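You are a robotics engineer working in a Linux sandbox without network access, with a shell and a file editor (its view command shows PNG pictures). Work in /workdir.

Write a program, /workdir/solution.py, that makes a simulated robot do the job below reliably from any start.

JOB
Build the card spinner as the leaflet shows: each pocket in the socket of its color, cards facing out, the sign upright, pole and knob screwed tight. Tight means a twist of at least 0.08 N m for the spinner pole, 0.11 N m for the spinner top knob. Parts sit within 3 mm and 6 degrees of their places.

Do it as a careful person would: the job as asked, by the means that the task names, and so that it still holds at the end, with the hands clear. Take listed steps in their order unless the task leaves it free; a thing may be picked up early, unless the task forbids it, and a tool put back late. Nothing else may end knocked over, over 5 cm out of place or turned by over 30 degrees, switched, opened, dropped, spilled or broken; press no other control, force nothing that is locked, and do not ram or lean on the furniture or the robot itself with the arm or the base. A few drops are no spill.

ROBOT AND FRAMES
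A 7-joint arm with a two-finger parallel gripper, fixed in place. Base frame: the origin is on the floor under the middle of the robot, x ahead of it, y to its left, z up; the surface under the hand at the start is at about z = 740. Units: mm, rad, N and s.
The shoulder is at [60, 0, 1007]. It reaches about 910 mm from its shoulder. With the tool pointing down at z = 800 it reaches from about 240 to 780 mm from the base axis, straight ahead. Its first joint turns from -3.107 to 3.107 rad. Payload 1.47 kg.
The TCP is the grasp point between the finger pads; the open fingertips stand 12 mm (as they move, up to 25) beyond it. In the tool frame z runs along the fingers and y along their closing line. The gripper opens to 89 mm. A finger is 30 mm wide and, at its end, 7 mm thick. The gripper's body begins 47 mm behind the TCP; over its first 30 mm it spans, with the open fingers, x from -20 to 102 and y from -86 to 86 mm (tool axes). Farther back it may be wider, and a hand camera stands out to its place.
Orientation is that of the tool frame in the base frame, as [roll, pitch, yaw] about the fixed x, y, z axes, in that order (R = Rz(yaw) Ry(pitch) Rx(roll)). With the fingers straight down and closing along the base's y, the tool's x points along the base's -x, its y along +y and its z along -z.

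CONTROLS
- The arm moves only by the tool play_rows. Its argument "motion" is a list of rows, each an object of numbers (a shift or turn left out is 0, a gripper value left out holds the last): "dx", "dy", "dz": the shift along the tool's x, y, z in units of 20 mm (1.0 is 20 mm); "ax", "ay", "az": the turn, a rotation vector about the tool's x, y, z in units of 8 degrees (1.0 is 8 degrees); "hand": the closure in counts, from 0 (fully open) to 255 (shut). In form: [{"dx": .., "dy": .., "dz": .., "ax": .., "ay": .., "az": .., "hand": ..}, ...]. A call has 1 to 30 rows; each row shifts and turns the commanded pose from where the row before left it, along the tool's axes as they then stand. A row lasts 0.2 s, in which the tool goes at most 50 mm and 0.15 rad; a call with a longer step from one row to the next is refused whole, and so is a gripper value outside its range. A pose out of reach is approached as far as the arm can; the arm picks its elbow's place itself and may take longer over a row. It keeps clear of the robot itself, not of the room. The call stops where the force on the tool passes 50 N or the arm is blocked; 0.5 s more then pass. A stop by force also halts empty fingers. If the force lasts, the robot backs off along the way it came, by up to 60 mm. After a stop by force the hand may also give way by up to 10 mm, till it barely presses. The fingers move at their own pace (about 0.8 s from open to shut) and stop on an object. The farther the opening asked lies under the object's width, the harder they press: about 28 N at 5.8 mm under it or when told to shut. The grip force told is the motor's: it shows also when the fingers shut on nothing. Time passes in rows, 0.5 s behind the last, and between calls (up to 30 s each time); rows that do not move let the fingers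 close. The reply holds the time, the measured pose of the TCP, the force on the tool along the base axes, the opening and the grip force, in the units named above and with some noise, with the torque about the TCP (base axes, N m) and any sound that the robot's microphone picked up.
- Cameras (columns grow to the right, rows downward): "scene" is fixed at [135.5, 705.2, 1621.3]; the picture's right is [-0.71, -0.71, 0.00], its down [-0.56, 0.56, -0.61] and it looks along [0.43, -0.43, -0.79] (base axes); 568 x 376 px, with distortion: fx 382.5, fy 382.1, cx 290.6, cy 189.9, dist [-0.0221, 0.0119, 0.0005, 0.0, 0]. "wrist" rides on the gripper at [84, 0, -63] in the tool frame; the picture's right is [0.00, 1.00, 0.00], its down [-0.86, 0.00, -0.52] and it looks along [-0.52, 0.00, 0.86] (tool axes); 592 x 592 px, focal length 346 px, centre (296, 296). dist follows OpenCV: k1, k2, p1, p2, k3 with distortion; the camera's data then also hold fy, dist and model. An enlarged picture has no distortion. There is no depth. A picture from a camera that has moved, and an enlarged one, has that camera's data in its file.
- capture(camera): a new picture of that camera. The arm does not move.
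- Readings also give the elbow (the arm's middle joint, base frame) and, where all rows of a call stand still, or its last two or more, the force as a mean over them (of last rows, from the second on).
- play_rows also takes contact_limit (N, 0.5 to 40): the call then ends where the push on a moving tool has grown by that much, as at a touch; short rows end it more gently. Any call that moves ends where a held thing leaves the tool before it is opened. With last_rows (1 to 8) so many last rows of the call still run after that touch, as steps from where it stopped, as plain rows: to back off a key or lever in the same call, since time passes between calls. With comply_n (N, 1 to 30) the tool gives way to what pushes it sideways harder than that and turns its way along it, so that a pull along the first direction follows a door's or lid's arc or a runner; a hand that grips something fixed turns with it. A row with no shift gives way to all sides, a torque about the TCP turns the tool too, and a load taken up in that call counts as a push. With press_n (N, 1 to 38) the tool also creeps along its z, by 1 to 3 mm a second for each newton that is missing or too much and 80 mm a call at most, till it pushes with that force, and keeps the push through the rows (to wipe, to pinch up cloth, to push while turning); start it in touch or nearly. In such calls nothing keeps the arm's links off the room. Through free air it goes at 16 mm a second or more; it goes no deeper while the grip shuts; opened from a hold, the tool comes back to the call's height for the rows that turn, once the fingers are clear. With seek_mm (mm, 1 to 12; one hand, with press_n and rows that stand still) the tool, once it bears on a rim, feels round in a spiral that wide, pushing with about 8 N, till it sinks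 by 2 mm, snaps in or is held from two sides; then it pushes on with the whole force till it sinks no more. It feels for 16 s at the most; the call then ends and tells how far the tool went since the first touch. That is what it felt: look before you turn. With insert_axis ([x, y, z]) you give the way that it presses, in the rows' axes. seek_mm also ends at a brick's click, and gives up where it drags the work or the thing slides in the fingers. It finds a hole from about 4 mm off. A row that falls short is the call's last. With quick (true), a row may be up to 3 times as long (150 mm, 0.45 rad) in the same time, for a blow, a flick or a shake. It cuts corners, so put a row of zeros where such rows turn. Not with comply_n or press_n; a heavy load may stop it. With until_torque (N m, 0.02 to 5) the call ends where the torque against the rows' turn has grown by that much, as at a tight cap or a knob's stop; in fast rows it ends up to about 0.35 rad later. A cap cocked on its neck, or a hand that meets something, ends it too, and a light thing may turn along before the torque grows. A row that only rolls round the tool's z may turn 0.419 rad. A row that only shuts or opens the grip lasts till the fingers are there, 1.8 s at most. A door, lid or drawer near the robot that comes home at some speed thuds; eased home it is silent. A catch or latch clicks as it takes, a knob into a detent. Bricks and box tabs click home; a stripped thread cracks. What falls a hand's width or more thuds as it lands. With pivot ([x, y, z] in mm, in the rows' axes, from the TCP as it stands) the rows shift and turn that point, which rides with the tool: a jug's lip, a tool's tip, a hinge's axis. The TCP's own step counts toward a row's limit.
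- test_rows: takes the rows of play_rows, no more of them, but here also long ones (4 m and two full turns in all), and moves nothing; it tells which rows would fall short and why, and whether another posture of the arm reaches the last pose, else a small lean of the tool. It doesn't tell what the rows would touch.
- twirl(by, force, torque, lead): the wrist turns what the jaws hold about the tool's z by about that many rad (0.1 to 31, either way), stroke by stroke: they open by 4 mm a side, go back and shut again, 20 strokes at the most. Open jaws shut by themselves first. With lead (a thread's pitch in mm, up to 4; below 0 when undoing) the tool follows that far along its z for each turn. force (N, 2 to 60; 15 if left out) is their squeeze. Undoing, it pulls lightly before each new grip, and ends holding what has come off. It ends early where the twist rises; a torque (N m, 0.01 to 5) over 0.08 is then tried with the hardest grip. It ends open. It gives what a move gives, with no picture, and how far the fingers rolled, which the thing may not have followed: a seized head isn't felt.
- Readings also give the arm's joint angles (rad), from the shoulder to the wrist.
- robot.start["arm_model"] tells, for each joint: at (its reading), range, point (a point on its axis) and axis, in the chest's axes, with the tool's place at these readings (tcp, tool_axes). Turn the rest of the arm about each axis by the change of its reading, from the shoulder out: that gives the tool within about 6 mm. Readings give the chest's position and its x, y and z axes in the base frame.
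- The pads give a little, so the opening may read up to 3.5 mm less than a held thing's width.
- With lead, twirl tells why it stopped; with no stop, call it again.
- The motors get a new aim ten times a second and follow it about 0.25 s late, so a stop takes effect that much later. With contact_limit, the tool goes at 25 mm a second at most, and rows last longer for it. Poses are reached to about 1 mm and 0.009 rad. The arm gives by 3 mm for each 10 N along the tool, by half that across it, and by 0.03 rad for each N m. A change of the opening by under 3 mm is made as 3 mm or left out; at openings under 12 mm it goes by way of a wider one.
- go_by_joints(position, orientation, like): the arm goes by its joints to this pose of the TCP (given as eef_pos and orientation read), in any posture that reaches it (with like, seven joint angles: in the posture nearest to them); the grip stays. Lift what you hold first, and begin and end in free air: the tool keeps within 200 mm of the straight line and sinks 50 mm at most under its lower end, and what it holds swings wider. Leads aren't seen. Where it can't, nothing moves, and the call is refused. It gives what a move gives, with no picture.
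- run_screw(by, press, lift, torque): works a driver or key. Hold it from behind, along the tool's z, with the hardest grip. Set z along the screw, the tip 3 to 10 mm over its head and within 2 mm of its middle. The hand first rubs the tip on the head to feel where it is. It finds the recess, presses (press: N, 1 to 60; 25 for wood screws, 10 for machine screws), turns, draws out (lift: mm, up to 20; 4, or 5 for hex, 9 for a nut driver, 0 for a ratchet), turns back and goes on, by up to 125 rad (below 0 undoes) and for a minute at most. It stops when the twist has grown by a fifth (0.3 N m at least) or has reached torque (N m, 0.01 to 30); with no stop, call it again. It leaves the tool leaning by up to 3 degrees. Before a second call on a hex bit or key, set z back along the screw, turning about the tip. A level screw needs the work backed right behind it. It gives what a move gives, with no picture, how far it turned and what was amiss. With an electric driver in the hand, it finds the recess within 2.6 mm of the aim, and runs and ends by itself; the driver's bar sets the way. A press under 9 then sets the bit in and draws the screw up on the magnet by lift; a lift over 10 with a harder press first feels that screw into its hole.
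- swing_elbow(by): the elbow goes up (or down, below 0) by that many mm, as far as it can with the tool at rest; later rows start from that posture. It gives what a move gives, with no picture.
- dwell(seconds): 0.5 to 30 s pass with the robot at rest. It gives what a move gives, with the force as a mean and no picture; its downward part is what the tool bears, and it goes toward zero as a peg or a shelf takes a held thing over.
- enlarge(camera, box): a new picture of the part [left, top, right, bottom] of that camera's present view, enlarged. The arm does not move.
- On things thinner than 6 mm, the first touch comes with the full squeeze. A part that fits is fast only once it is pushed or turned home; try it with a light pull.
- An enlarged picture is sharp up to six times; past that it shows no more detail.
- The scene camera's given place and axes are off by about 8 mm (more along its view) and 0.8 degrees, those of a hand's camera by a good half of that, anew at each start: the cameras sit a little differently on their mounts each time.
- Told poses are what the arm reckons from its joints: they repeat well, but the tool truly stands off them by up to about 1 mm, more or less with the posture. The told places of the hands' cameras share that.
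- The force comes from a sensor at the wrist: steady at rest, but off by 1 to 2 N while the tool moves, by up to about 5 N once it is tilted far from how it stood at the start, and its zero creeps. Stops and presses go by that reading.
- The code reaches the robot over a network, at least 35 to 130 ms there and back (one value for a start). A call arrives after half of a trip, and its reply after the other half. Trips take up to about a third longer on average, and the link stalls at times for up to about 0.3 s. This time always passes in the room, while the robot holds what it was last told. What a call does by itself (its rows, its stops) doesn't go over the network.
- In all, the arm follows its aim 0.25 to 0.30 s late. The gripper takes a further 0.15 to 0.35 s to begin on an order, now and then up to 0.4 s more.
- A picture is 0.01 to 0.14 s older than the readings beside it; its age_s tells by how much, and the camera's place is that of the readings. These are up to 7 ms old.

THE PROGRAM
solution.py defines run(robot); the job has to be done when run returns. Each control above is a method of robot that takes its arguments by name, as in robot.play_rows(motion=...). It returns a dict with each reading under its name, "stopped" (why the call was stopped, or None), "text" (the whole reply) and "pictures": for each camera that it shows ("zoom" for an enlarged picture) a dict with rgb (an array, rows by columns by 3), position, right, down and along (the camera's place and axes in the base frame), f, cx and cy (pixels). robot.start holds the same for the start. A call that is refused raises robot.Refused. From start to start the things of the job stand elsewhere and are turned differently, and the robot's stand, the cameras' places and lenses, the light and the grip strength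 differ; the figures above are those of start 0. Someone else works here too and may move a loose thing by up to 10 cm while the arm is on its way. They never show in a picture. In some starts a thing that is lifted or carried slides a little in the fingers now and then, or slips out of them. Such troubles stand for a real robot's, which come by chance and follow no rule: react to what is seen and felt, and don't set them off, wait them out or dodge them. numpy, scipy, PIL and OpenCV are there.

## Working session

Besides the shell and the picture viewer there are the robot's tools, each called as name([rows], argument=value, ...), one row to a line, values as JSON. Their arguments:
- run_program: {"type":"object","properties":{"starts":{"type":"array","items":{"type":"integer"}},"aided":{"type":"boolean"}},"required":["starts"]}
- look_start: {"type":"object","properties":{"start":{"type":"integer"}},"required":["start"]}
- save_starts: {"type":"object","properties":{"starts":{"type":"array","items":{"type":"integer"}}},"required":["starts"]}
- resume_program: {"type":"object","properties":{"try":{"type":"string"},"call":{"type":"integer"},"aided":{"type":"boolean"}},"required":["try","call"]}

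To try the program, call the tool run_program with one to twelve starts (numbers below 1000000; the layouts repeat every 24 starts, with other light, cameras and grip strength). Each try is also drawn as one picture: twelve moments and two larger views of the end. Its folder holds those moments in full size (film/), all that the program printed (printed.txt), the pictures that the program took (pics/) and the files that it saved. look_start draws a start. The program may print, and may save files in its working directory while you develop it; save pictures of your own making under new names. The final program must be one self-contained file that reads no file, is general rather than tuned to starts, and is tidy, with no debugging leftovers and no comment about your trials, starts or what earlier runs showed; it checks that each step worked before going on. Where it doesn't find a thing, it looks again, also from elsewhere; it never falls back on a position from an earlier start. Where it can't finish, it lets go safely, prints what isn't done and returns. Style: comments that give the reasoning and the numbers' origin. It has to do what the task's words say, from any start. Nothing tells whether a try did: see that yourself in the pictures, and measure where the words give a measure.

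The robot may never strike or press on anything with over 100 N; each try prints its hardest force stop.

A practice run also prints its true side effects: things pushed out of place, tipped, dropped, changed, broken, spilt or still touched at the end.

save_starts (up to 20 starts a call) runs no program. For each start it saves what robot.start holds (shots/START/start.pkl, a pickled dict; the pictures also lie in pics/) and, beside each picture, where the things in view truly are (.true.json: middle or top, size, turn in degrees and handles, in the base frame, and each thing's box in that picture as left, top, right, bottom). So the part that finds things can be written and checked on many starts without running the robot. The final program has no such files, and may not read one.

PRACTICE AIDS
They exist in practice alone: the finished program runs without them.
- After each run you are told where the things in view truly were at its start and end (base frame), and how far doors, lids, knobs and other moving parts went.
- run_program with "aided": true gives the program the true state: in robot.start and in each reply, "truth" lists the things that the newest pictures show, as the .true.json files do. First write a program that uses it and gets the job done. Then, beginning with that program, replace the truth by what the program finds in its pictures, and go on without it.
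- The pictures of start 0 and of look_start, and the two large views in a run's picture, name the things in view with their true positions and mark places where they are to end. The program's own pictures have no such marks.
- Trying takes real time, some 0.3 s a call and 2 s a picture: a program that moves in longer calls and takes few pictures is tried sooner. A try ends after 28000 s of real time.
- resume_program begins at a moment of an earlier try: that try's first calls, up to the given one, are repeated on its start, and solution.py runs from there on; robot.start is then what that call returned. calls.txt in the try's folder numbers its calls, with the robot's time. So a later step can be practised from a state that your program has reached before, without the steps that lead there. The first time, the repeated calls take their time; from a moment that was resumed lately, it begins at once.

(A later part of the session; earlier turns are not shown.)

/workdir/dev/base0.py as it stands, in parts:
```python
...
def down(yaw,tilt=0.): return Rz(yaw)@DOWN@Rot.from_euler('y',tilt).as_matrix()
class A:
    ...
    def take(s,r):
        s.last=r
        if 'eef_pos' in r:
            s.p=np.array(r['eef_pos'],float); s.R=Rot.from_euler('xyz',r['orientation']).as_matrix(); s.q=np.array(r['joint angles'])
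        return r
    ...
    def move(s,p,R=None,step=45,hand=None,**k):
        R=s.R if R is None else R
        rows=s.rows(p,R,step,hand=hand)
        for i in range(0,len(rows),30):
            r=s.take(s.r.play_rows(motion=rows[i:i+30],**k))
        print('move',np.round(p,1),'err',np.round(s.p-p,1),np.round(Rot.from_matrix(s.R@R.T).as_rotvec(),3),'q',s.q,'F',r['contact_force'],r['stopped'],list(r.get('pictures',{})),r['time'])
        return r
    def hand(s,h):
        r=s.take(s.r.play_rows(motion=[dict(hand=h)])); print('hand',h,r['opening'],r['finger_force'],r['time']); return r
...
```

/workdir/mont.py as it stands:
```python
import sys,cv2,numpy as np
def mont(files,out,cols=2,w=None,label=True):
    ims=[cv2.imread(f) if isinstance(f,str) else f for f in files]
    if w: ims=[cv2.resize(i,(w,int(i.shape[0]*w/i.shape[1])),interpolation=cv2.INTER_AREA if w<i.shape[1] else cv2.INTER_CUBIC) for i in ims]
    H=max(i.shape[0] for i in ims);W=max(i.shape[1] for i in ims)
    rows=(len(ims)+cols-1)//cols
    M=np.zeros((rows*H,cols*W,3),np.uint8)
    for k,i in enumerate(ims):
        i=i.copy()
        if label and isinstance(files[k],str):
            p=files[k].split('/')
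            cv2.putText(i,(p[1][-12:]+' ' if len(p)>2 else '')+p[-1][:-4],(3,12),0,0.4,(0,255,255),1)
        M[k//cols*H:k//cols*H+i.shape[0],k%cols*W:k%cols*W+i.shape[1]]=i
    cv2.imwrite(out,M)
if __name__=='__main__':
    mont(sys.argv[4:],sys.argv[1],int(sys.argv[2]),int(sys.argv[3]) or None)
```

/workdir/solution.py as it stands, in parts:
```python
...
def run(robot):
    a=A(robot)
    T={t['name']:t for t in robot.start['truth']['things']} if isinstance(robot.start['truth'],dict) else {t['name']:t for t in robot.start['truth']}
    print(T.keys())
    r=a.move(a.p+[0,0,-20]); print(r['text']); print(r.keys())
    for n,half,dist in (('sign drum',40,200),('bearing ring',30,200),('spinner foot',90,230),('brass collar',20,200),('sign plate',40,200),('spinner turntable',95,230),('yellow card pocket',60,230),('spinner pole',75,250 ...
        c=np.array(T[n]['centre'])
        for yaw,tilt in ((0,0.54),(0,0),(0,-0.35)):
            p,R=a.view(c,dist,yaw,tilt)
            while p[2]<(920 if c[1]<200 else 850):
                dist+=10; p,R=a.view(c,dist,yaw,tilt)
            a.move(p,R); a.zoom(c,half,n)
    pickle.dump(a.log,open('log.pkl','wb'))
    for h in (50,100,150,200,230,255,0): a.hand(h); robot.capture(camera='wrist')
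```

View /workdir/tmp/a.png

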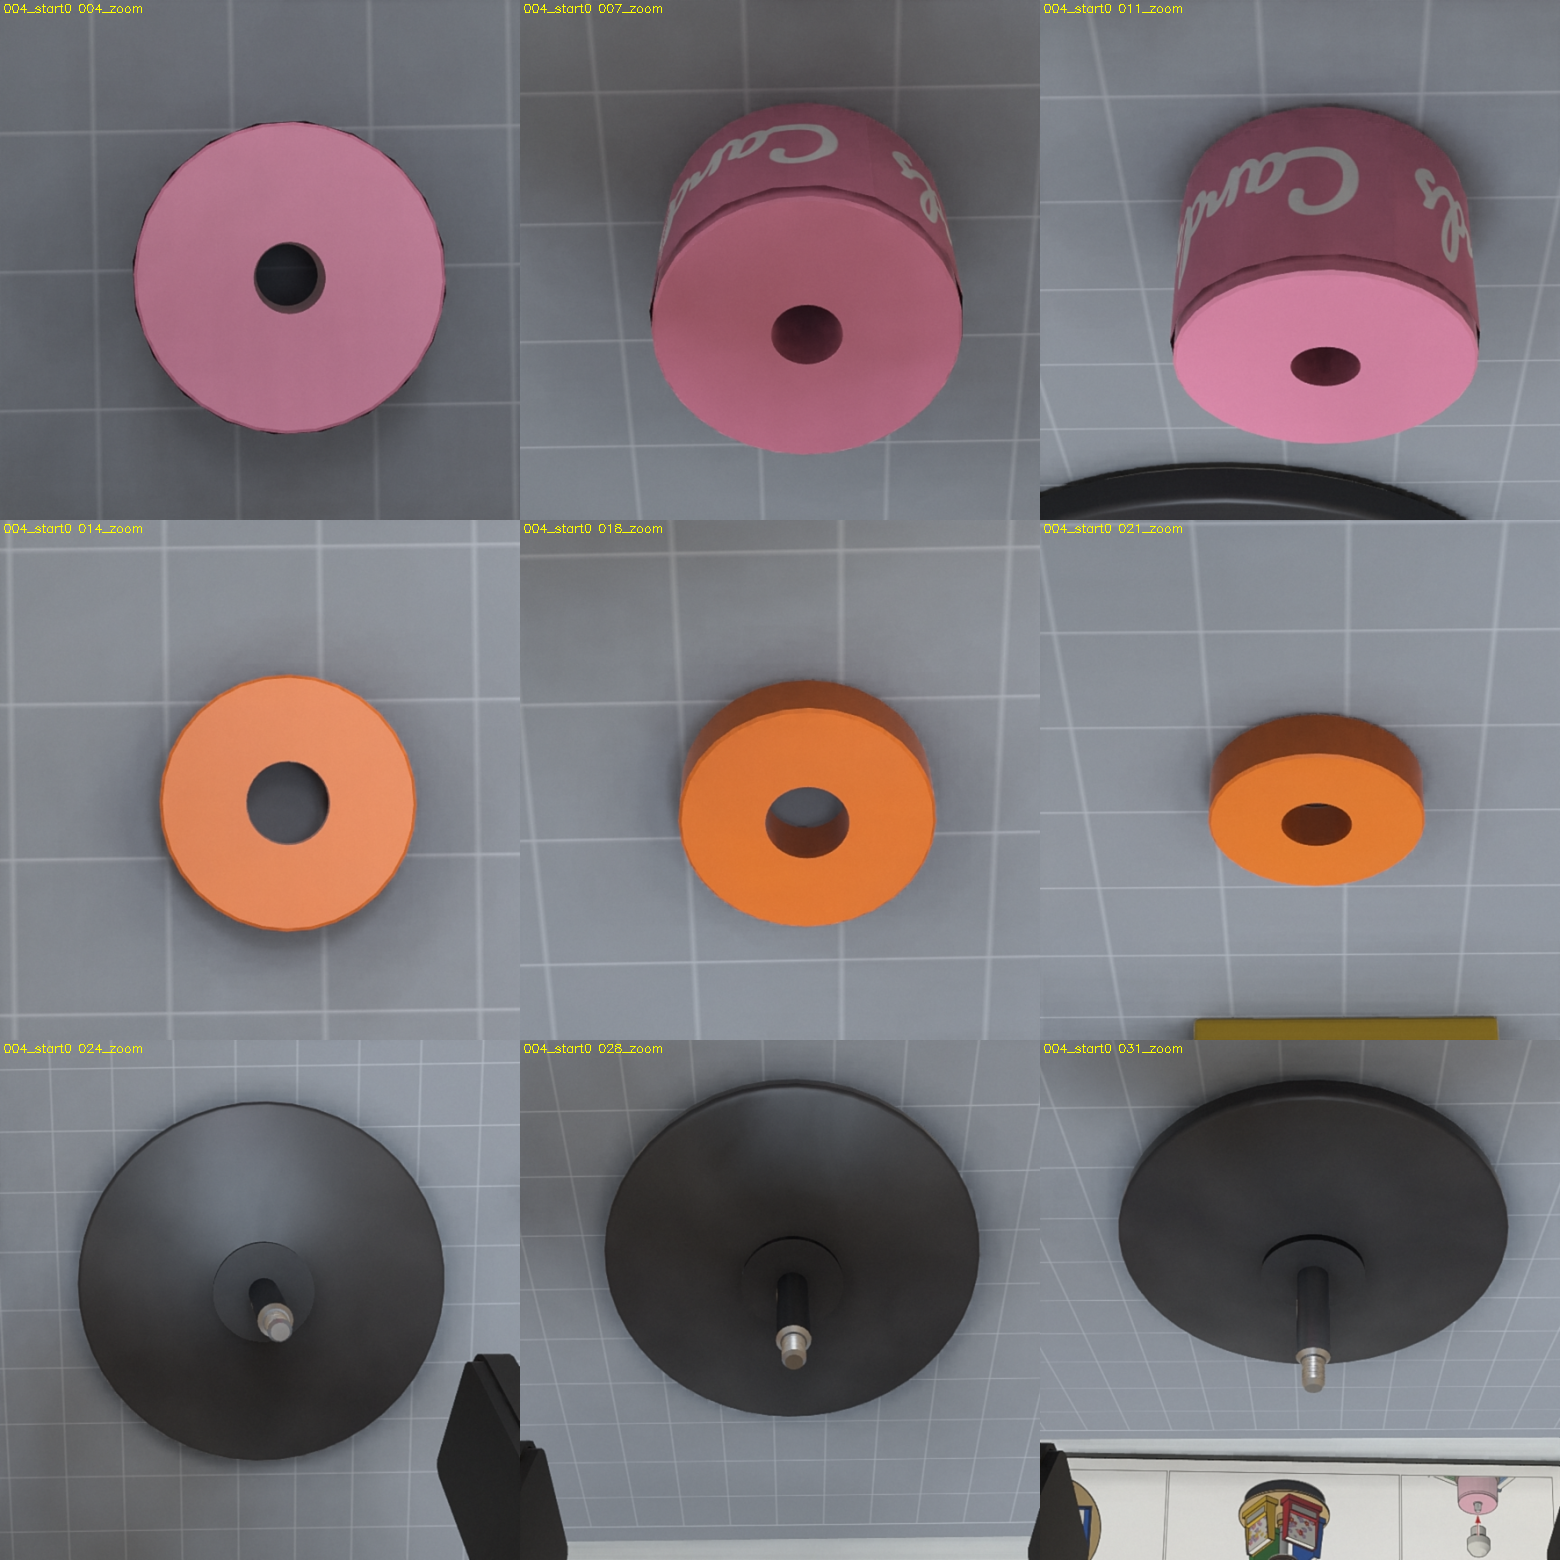

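View /workdir/tmp/b.png

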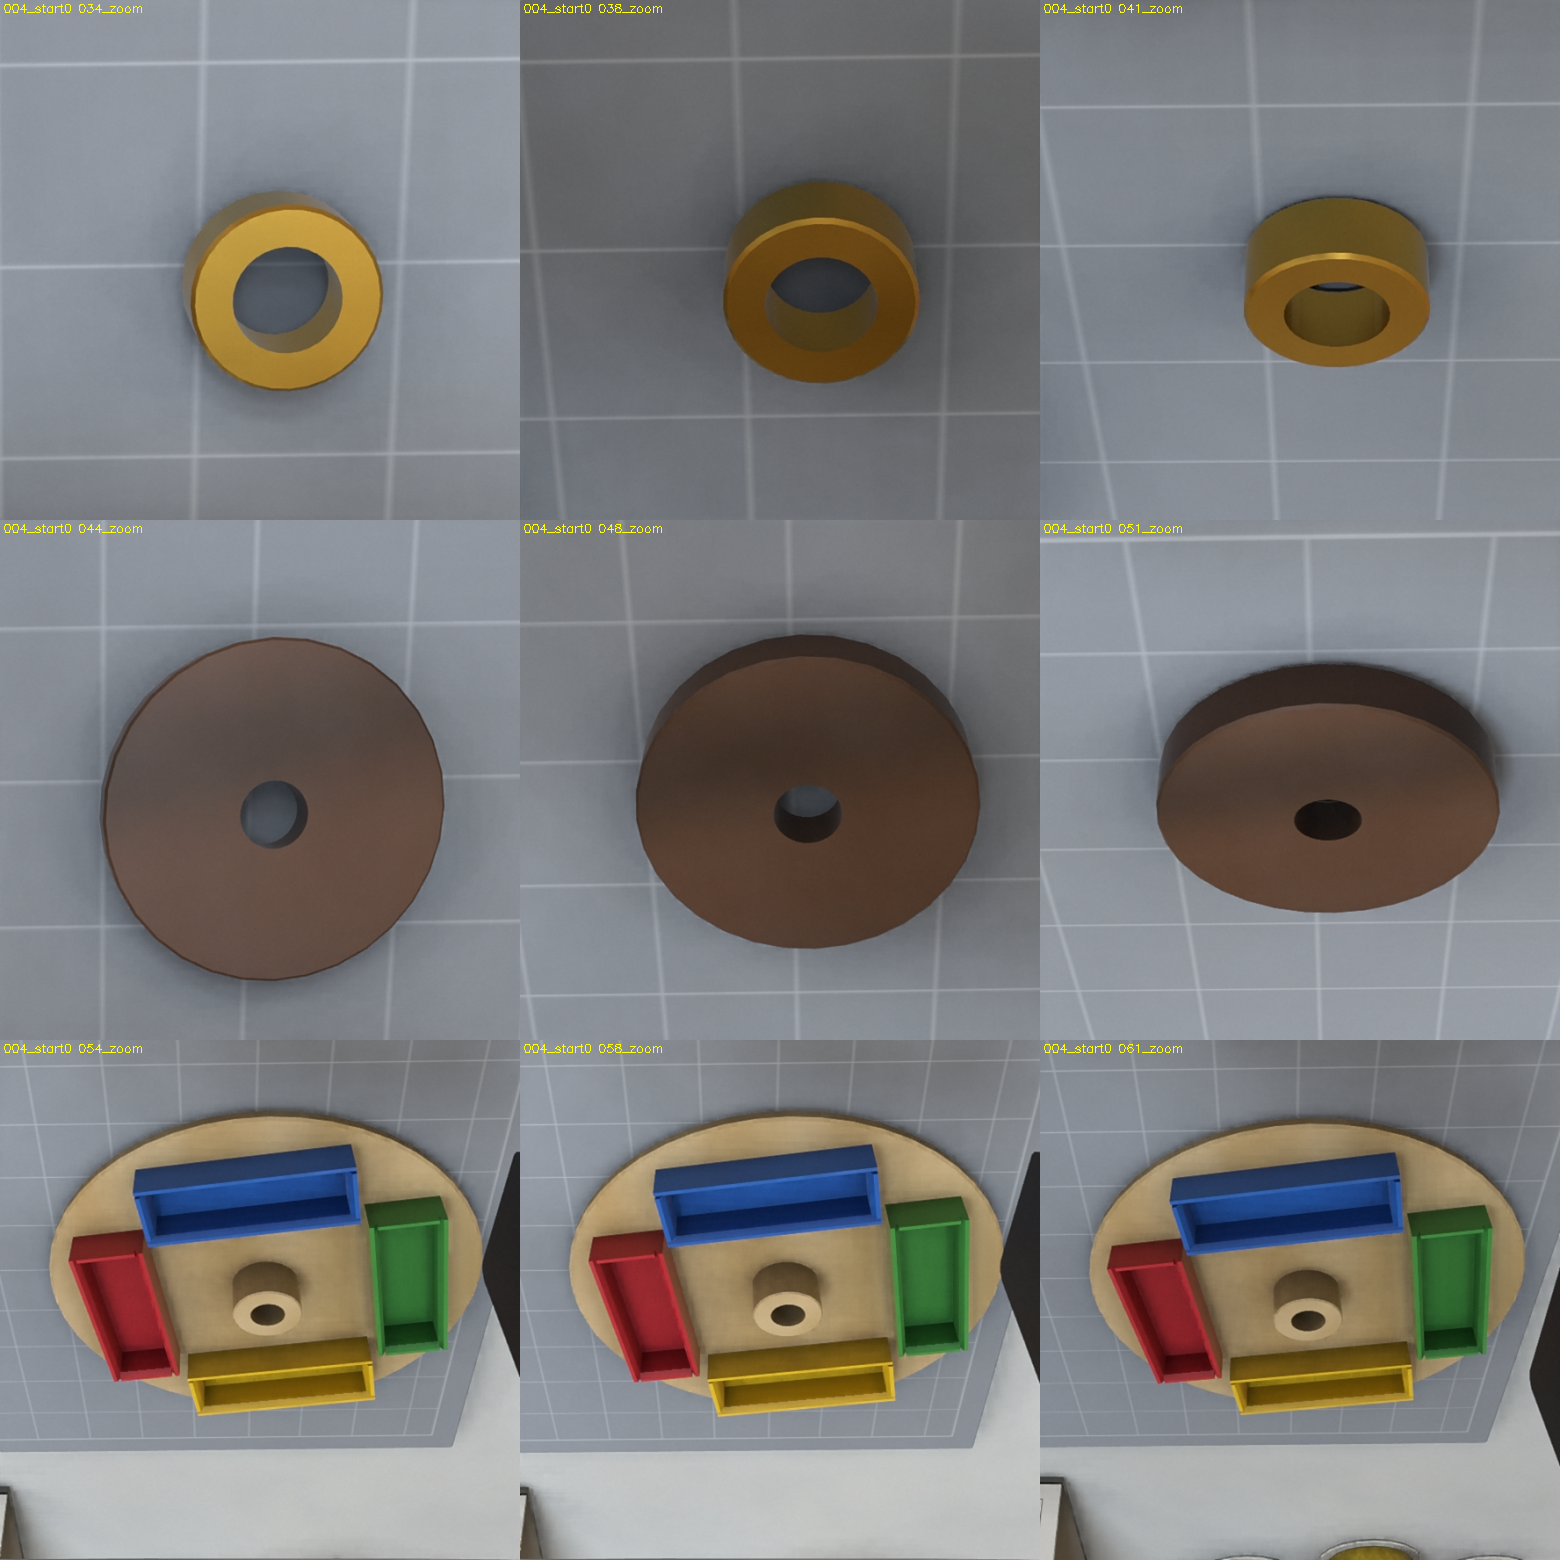

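View /workdir/tmp/c.png

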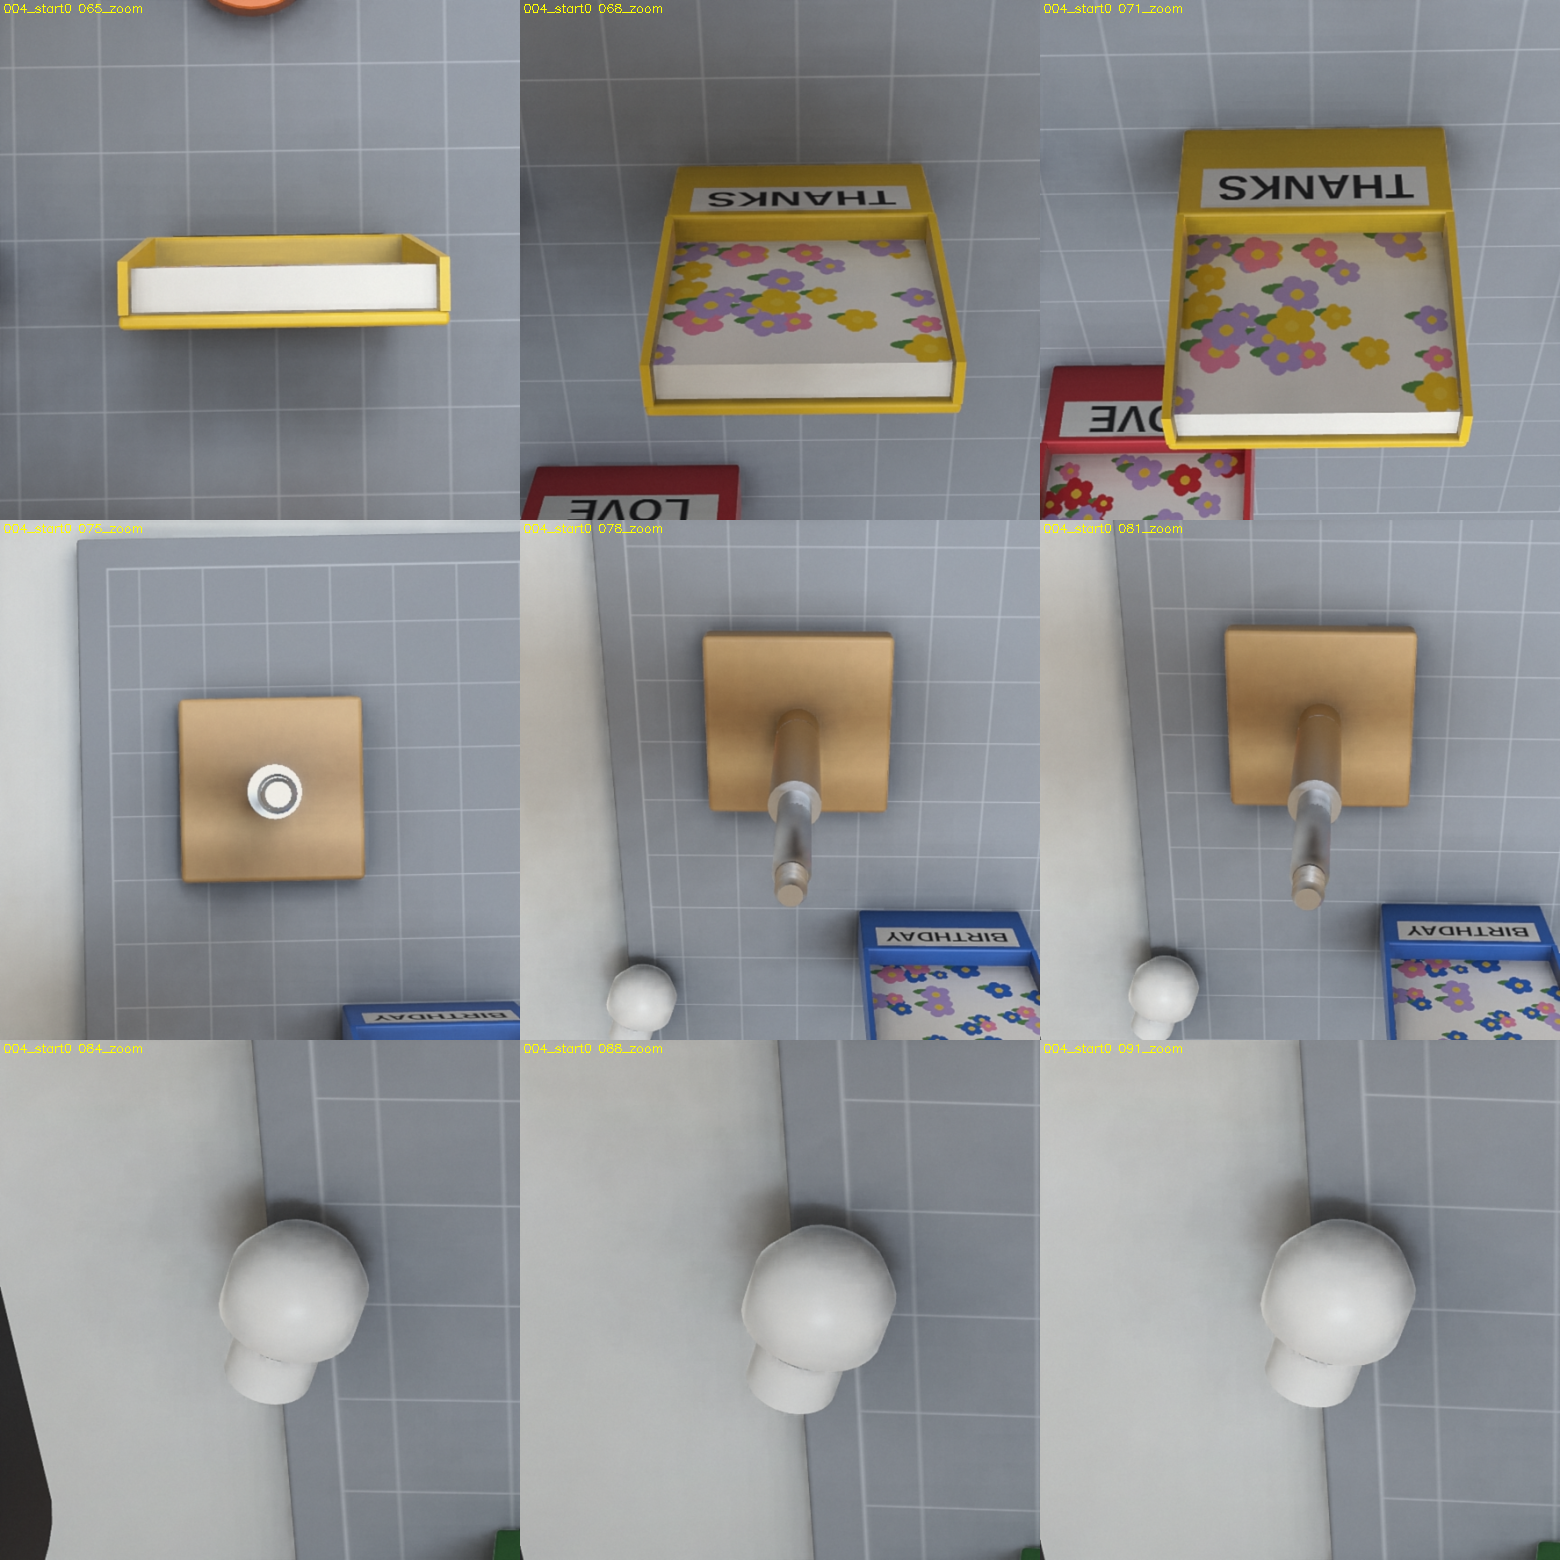

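View /workdir/tmp/d.png

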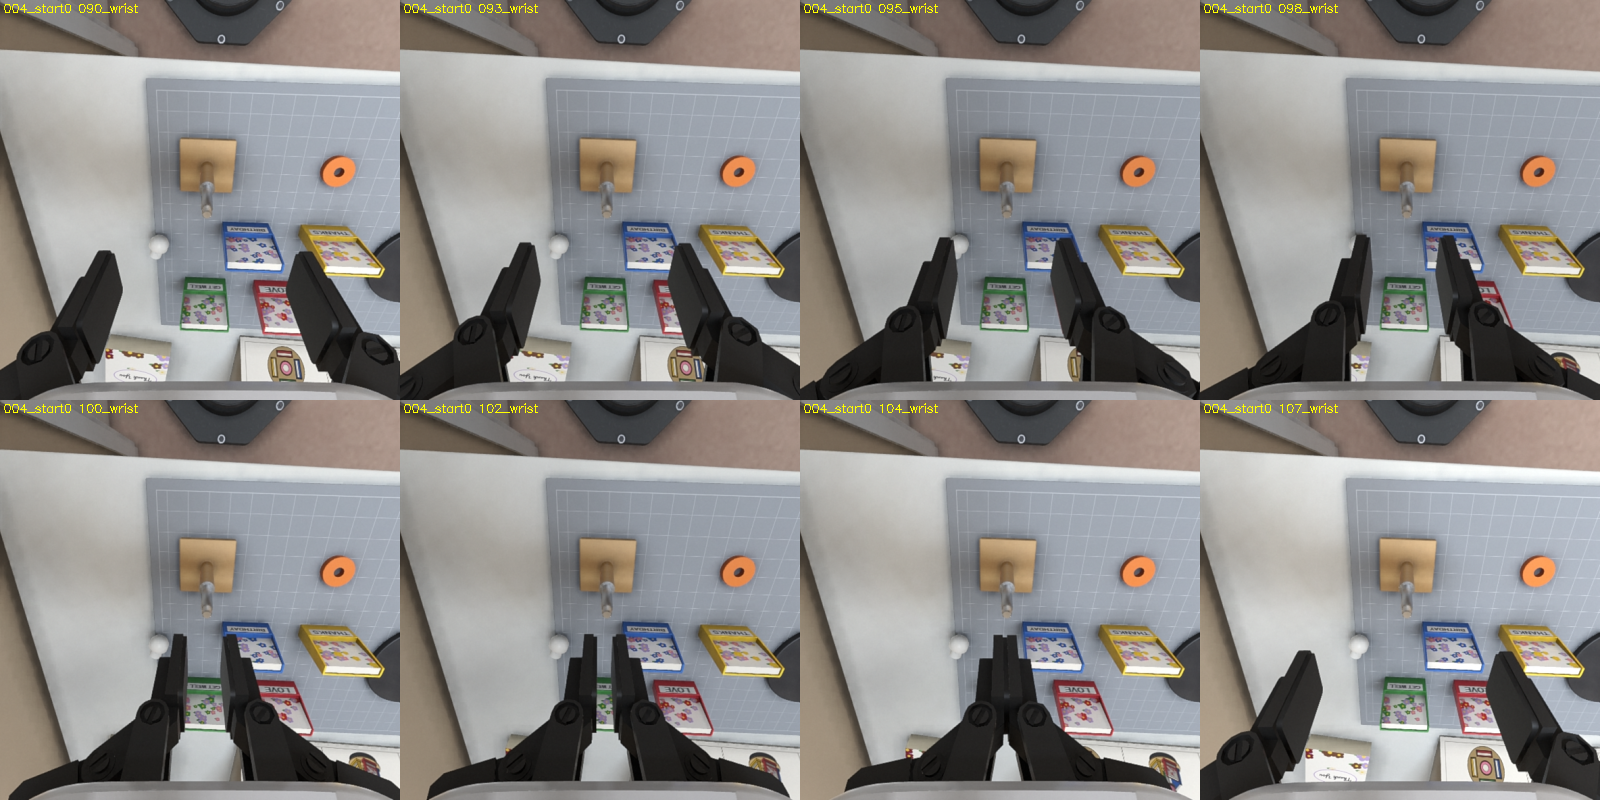

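```bash
cd /workdir; cat > dev/off.py <<'E'
import json,pickle,numpy as np,cv2
def load(s):
    d=pickle.load(open(f'/workdir/shots/{s}/start.pkl','rb')); T={}
    for c in ('scene','wrist'):
        for x in json.load(open(f'/workdir/shots/{s}/pics/000_{c}.true.json'))['things']: T[x['name']]=x
    return d,T
def proj(c,P):
    d=np.asarray(P,float)-c['position']; z=d@c['along']; x=d@c['right']/z; y=d@c['down']/z
    if 'dist' in c:
        k1,k2,p1,p2,k3=c['dist']; r=x*x+y*y; g=1+k1*r+k2*r*r+k3*r**3
        x,y=x*g+2*p1*x*y+p2*(r+2*x*x),y*g+p1*(r+2*y*y)+2*p2*x*y
    return np.stack([c['cx']+c['f']*x,c['cy']+c.get('fy',c['f'])*y],-1)
def matframe(T):
    p=T['red card pocket']; a=np.radians(p['yaw']+90)
    R=np.array([[np.cos(a),-np.sin(a)],[np.sin(a),np.cos(a)]])
    if 'grey project mat' in T: c=np.array(T['grey project mat']['centre'][:2])
    else: c=np.array(p['centre'][:2])-R@[95,-205]
    return c,R
E
python3 - <<'E'
import sys; sys.path.insert(0,'/workdir/dev'); sys.path.insert(0,'/workdir')
from off import *
from mont import mont
ims=[]
for s in range(24):
    d,T=load(s); c,R=matframe(T)
    w=d['pictures']['wrist']
    loc=lambda n:np.round(R.T@(np.array(T[n]['centre'][:2])-c)).astype(int).tolist()
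    print(s,'base',np.round(R.T@(-c)).astype(int),'red',loc('red card pocket'),'F',loc('spinner foot'),'T',loc('spinner turntable'),'K',loc('spinner top knob'),'D',loc('sign drum'),'R',loc('bearing ring'),'C',loc('brass collar'),'S',loc('sign plate'),'rF %d rT %d'%tuple(np.hypot(*(np.array(T[n]['centre'][:2])-[60,0])) for n in('spinner foot','spinner turntable')),w['f'],w['rgb'].shape[0],'dist' in w,d['elbow'][1])
    if s in (0,2,4,12,13,18):
        X,Y=np.meshgrid(np.arange(700,-400,-2.),np.arange(900,-800,-2.),indexing='ij')
        P=np.stack([X,Y],-1)@R.T+c; P=np.dstack([P,np.full(X.shape,740.)])
        uv=proj(d['pictures']['scene'],P).astype(np.float32)
        im=cv2.remap(d['pictures']['scene']['rgb'][...,::-1].copy(),uv[...,0]-.5,uv[...,1]-.5,cv2.INTER_LINEAR)
        for x in range(-300,700,100): cv2.line(im,(0,(700-x)//2),(8,(700-x)//2),(0,255,255)); cv2.putText(im,str(x),(10,(700-x)//2+4),0,.35,(0,255,255))
        for y in range(-700,900,100):
            cv2.putText(im,str(y),((900-y)//2-10,10),0,.35,(0,255,255))
            for x in range(-300,700,100): cv2.circle(im,((900-y)//2,(700-x)//2),1,(0,0,255),-1)
        ims.append(im)
mont(ims,'/workdir/tmp/a.png',2)
E
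```

```text
0 base [-578 -277] red [95, -205] F [39, 9] T [76, 306] K [16, -392] D [-124, 34] R [-109, -156] C [1, 134] S [-146, 277] rF 626 rT 833 346.3 592 False -144.1
1 base [-630 -258] red [93, -206] F [-34, 13] T [79, 241] K [-46, -342] D [35, -304] R [-194, -186] C [-204, 14] S [-185, 192] rF 600 rT 818 346.3 592 False 44.0
2 base [-523   -6] red [95, -205] F [-21, -24] T [113, 241] K [-178, -288] D [168, -115] R [-117, 223] C [-80, 363] S [-187, 58] rF 461 rT 662 346.3 592 False -11.2
3 base [-628 -221] red [95, -205] F [38, 13] T [73, 321] K [-122, 84] D [-147, -56] R [-181, 36] C [-178, 341] S [-105, 258] rF 649 rT 839 346.3 592 False -22.9
4 base [-572 -310] red [95, -205] F [92, -4] T [117, 203] K [-47, -421] D [-118, 169] R [-168, 65] C [-139, -7] S [-86, 347] rF 677 rT 811 346.3 592 False -59.9
5 base [-565 -180] red [95, -205] F [55, 64] T [48, 314] K [153, -182] D [-152, -117] R [-146, 84] C [76, 197] S [-189, 317] rF 610 rT 740 346.3 592 False -53.1
6 base [-575 -199] red [95, -205] F [20, -18] T [36, 309] K [133, -131] D [-162, -410] R [-202, 108] C [-165, 15] S [-114, 197] rF 564 rT 748 346.3 592 False -202.1
7 base [-516 -297] red [95, -205] F [110, -28] T [45, 280] K [-163, -74] D [23, -380] R [-168, -8] C [-104, -2] S [-154, 347] rF 626 rT 764 346.3 592 False 192.8
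8 base [-613 -173] red [95, -205] F [-95, 3] T [81, 226] K [134, -233] D [143, -44] R [86, 68] C [-133, 150] S [-183, 252] rF 490 rT 748 346.3 592 False 198.9
9 base [-574 -141] red [93, -206] F [0, 0] T [41, 272] K [-162, -131] D [-164, -235] R [-115, 48] C [-188, 33] S [-140, 246] rF 532 rT 692 346.3 592 False -137.1
10 base [-632 -230] red [95, -205] F [-7, 24] T [59, 291] K [-182, -164] D [143, 63] R [-188, 86] C [-205, 170] S [-120, 210] rF 619 rT 818 346.3 592 False 190.9
11 base [-525 -212] red [93, -206] F [125, 23] T [37, 299] K [-137, 0] D [14, -411] R [-190, -152] C [38, 173] S [-127, 126] rF 635 rT 717 346.3 592 False -119.9
12 base [-613 -180] red [94, -205] F [-16, -20] T [76, 237] K [-85, -137] D [176, -116] R [-125, 92] C [-192, 258] S [-141, 347] rF 560 rT 754 346.3 592 False -16.9
13 base [-568 -249] red [95, -205] F [-8, 118] T [46, 309] K [28, -392] D [-155, 10] R [-81, -184] C [-184, -90] S [-164, 360] rF 620 rT 785 346.3 592 False 65.7
14 base [-562 -229] red [95, -205] F [0, 0] T [37, 328] K [188, -137] D [121, -109] R [-196, -114] C [-144, 191] S [-116, 316] rF 551 rT 774 346.3 592 False 9.0
15 base [-512 -151] red [93, -206] F [59, 8] T [42, 290] K [-137, 41] D [23, -383] R [-100, 388] C [-117, -33] S [-150, 181] rF 535 rT 662 346.3 592 False 36.0
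16 base [-566 -209] red [95, -205] F [-1, 0] T [52, 238] K [-61, -239] D [12, -341] R [-172, 2] C [150, 11] S [-134, 385] rF 545 rT 713 346.3 592 False 27.0
17 base [-567 -317] red [95, -205] F [-141, 5] T [76, 212] K [16, -31] D [36, -276] R [40, -106] C [30, 66] S [-196, 309] rF 486 rT 785 346.3 592 False -163.9
18 base [-516 -188] red [95, -205] F [-136, 19] T [66, 193] K [38, -187] D [-82, -197] R [156, 40] C [-180, -95] S [-139, 263] rF 379 rT 645 346.3 592 False 66.9
19 base [-628 -233] red [96, -204] F [0, 0] T [66, 269] K [-177, -293] D [-64, -230] R [-84, 380] C [-173, -45] S [-169, 296] rF 613 rT 808 346.3 592 False 31.0
20 base [-522 -260] red [95, -205] F [-46, -11] T [119, 280] K [-174, -379] D [-14, 116] R [94, -59] C [163, 117] S [-136, 294] rF 484 rT 793 346.3 592 False -17.2
21 base [-614 -159] red [95, -205] F [135, 6] T [91, 223] K [38, -366] D [60, -128] R [-165, 65] C [-193, 347] S [-85, 22] rF 708 rT 749 346.3 592 False -37.1
22 base [-574 -305] red [97, -204] F [0, 0] T [-18, 351] K [147, -229] D [145, -40] R [-174, 241] C [-151, -17] S [-158, 53] rF 596 rT 821 346.3 592 False 43.0
23 base [-578 -340] red [94, -205] F [0, 0] T [23, 334] K [-196, -352] D [12, -373] R [14, 194] C [-126, -59] S [-192, 173] rF 619 rT 864 346.3 592 False 44.8
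```

View /workdir/tmp/a.png

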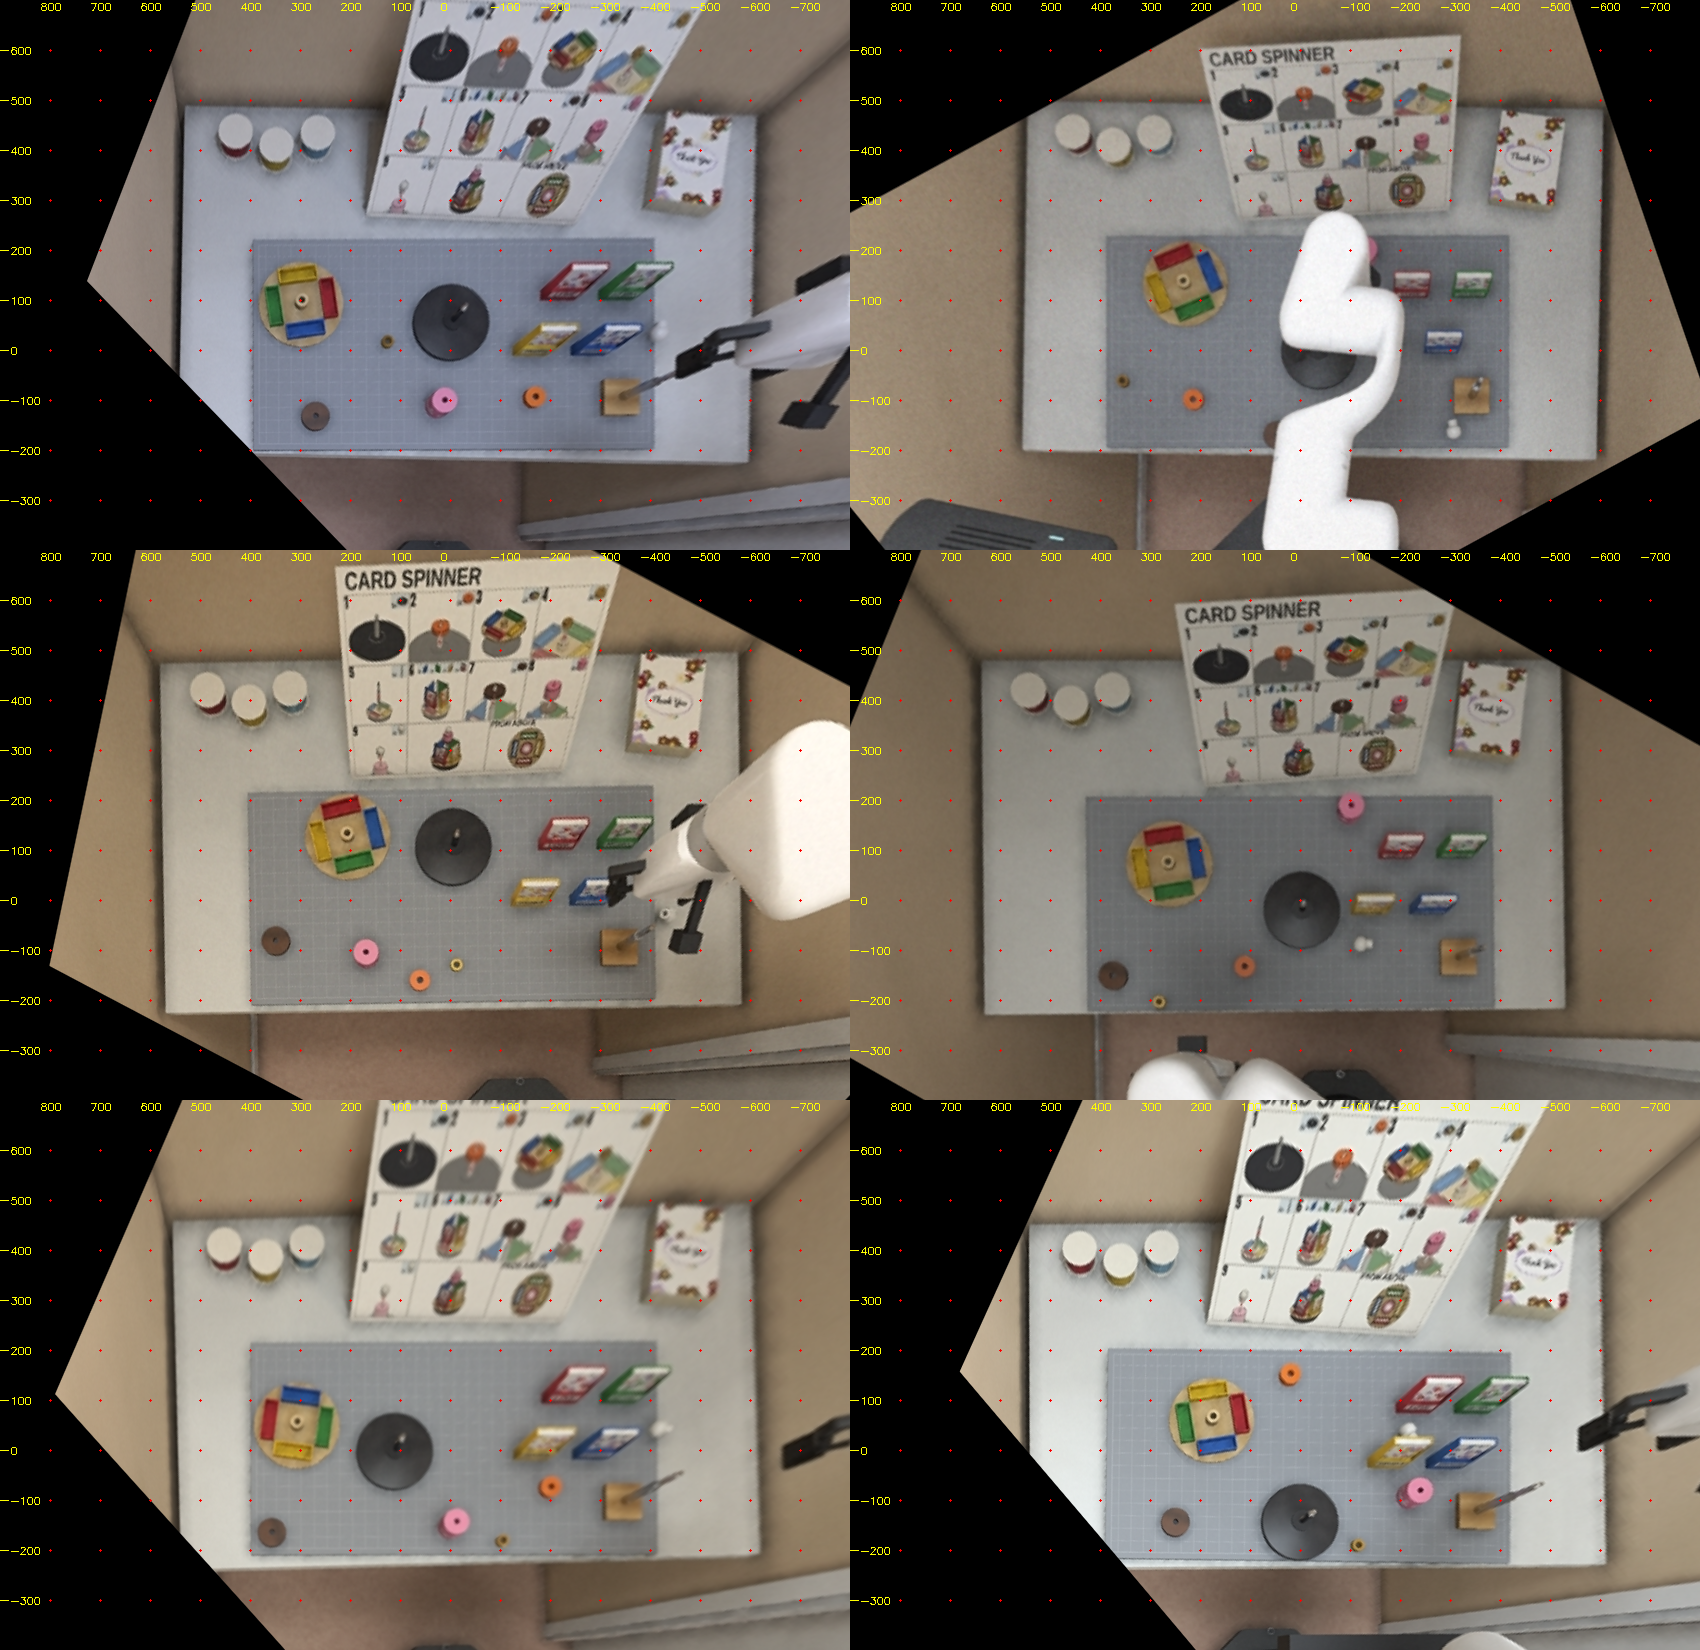

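```bash
cd /workdir; cat > dev/kin0.py <<'E'
import numpy as np
from scipy.spatial.transform import Rotation as Rot
class Kin:
    def __init__(s,start):
        m=start['arm_model']; o=np.array(start['chest position']); 
        s.at=np.array(m['at']); s.lim=np.array(m['range']); s.pt=np.array(m['point'])+o; s.ax=np.array(m['axis']); s.ax/=np.linalg.norm(s.ax,axis=1)[:,None]
        s.tcp=np.array(m['tcp'])+o; s.Rt=np.array(m['tool_axes']).T
    def fk(s,q):
        R=np.eye(3); t=np.zeros(3); P=[];A=[]
        for i in range(7):
            P.append(R@s.pt[i]+t); A.append(R@s.ax[i])
            Ri=Rot.from_rotvec(s.ax[i]*(q[i]-s.at[i])).as_matrix()
            t=t+R@(s.pt[i]-Ri@s.pt[i]); R=R@Ri
        return R@s.tcp+t,R@s.Rt,np.array(P),np.array(A)
E
python3 - <<'E'
import sys; sys.path.insert(0,'/workdir/dev')
from off import *; from kin0 import *
np.set_printoptions(precision=3,suppress=True)
for s in (0,1,2):
    d,T=load(s); k=Kin(d); p,R,P,A=k.fk(np.zeros(7)); print(p,R,P,A,d['joint angles'],sep='\n') if s==0 else print(p,d['joint angles'])
for q4 in (0,.1,.2,.3,.37,.5,.7,1): print(q4,np.linalg.norm(k.fk([0,0,0,q4,0,0,0])[2][4]-P[0]))
print([ (np.round(load(s)[0]['joint angles'],1).tolist()) for s in range(24)])
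E
cat dev/base0.py > solution.py; cat >> solution.py <<'E'
class B(A):
    def __init__(s,robot):
        A.__init__(s,robot); s.cp,s.cR=s.p,s.R
    def move(s,p,R=None,step=45,hand=None,**k):
        R=s.cR if R is None else R
        s.p,s.R=s.cp,s.cR
        r=A.move(s,np.array(p,float),R,step,hand,**k); s.cp,s.cR=np.array(p,float),R
        if r['stopped'] or 'measured' in r['text']: print('   TEXT',r['text'].split('\n')[0],r['stopped']); s.cp,s.cR=s.p,s.R
        print('     elbow',r['elbow'])
        return r
    def still(s,n=1):
        r=s.take(s.r.play_rows(motion=[{}]*n)); print('still',np.round(s.p-s.cp,1),np.round(Rot.from_matrix(s.R@s.cR.T).as_rotvec(),3),r['contact_force'],r['time']); return r
    def pic(s,tag):
        r=s.take(s.r.capture(camera='wrist')); s.log.append(dict(tag=tag,p=s.p,R=s.R,q=s.q,w=r['pictures']['wrist'],o=s.last.get('opening')))
        return r
def run(robot):
    a=B(robot)
    r=a.take(robot.swing_elbow(by=300)); print(r['text']); a.cp,a.cR=a.p,a.R
    a.move([480,250,1000]); a.still(); a.still(3)
    a.move([480,250,900],down(-0.8)); a.still(); a.still(3)
    r=a.take(robot.swing_elbow(by=300)); print(r['text']); a.cp,a.cR=a.p,a.R
    for d in ([.3,0,0],[.3,0,0],[0,.3,0],[0,-.6,0],[0,0,.5],[-1,0,0],[2,2,0]):
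        a.move(a.cp+d)
    for y in (-0.8,-1.6,-2.4,-3.2,-4,-4.8):
        a.move([480,250,900],down(y)); a.still(2); r=a.pic('yaw')
    print(r['text'])
    for t in (0.5,-0.4):
        a.move([480,250,900],down(-2.4,t)); a.still(2); a.pic('tilt')
    a.move([480,220,900],down(-2.4))
    for h in (0,60,120,180,215,255):
        a.hand(h); a.pic('fing')
        r=robot.enlarge(camera='wrist',box=[100,300,492,592]); a.log[-1]['z']=r['pictures']['zoom']
        a.move([480,220,785]); r=a.move([480,220,755],contact_limit=3,step=2); print(r['text']); a.still(3)
        a.move([480,220,900])
    pickle.dump(a.log,open('log.pkl','wb'))
E
```

```text
[ -41.116    0.202 1889.372]
[[-1.  0. -0.]
 [-0. -1.  0.]
 [-0.  0.  1.]]
[[  60.       0.2   1007.   ]
 [  60.       0.2   1007.   ]
 [  60.079    0.178 1299.997]
 [ 112.496    0.102 1300.002]
 [  34.915    0.121 1642.516]
 [  34.915    0.121 1642.516]
 [ -41.089    0.184 1739.572]]
[[ 0.  0.  1.]
 [-0.  1.  0.]
 [ 0. -0.  1.]
 [-0.  1.  0.]
 [-0.  0.  1.]
 [-0.  1. -0.]
 [-0.  0.  1.]]
[1.222, -0.639, -0.674, 2.164, -0.38, 1.508, -2.464]
[ -41.032    0.015 1889.41 ] [0.75, 0.033, 0.028, 1.751, -0.002, 1.358, -2.363]
[ -40.902   -0.004 1889.236] [0.752, -0.218, -0.054, 2.005, -0.012, 1.354, -2.442]
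0 636.0513583232561
0.1 641.6552142884943
0.2 645.6666880750922
0.3 648.0755411697043
0.37 648.8047232604135
0.5 648.064907606968
0.7 641.6234220472962
1 620.0649385172449
[[1.2, -0.6, -0.7, 2.2, -0.4, 1.5, -2.5], [0.8, 0.0, 0.0, 1.8, -0.0, 1.4, -2.4], [0.8, -0.2, -0.1, 2.0, -0.0, 1.4, -2.4], [-0.3, 0.0, -0.1, 1.9, 0.0, 1.2, 2.7], [0.9, -0.3, -0.6, 2.1, -0.2, 1.3, -2.8], [1.1, -0.4, -0.0, 2.1, 0.0, 1.5, -2.1], [1.1, -0.9, -0.8, 2.1, -0.6, 1.7, -2.7], [-1.9, -0.9, 1.3, 1.8, 0.8, 1.6, 2.5], [-1.6, -0.9, 0.9, 2.0, 0.6, 1.8, 2.4], [1.5, -0.6, -1.0, 1.9, -0.5, 1.6, -2.6], [-1.8, -0.9, 0.9, 2.1, 0.7, 1.6, 2.1], [1.1, -0.6, -0.5, 2.1, -0.3, 1.6, -2.4], [0.9, -0.2, 0.0, 2.2, 0.0, 1.2, -2.2], [-0.6, -0.5, 0.3, 2.1, 0.1, 1.5, 2.8], [1.0, -0.1, 0.0, 1.8, 0.0, 1.5, -2.1], [0.6, 0.0, 0.0, 1.8, -0.0, 1.3, -2.5], [-0.8, -0.2, 0.3, 2.1, 0.1, 1.2, 2.6], [1.2, -0.7, -0.7, 2.1, -0.4, 1.7, -2.6], [-0.6, -0.5, 0.3, 2.2, 0.1, 1.4, 2.8], [0.4, 0.0, 0.2, 1.9, -0.0, 1.2, -2.6], [0.8, -0.2, -0.2, 2.0, -0.0, 1.3, -2.5], [0.9, -0.3, 0.0, 2.1, 0.0, 1.4, -2.2], [0.7, 0.0, 0.0, 1.7, -0.0, 1.4, -2.4], [0.8, 0.0, 0.0, 1.8, -0.0, 1.3, -2.4]]
```

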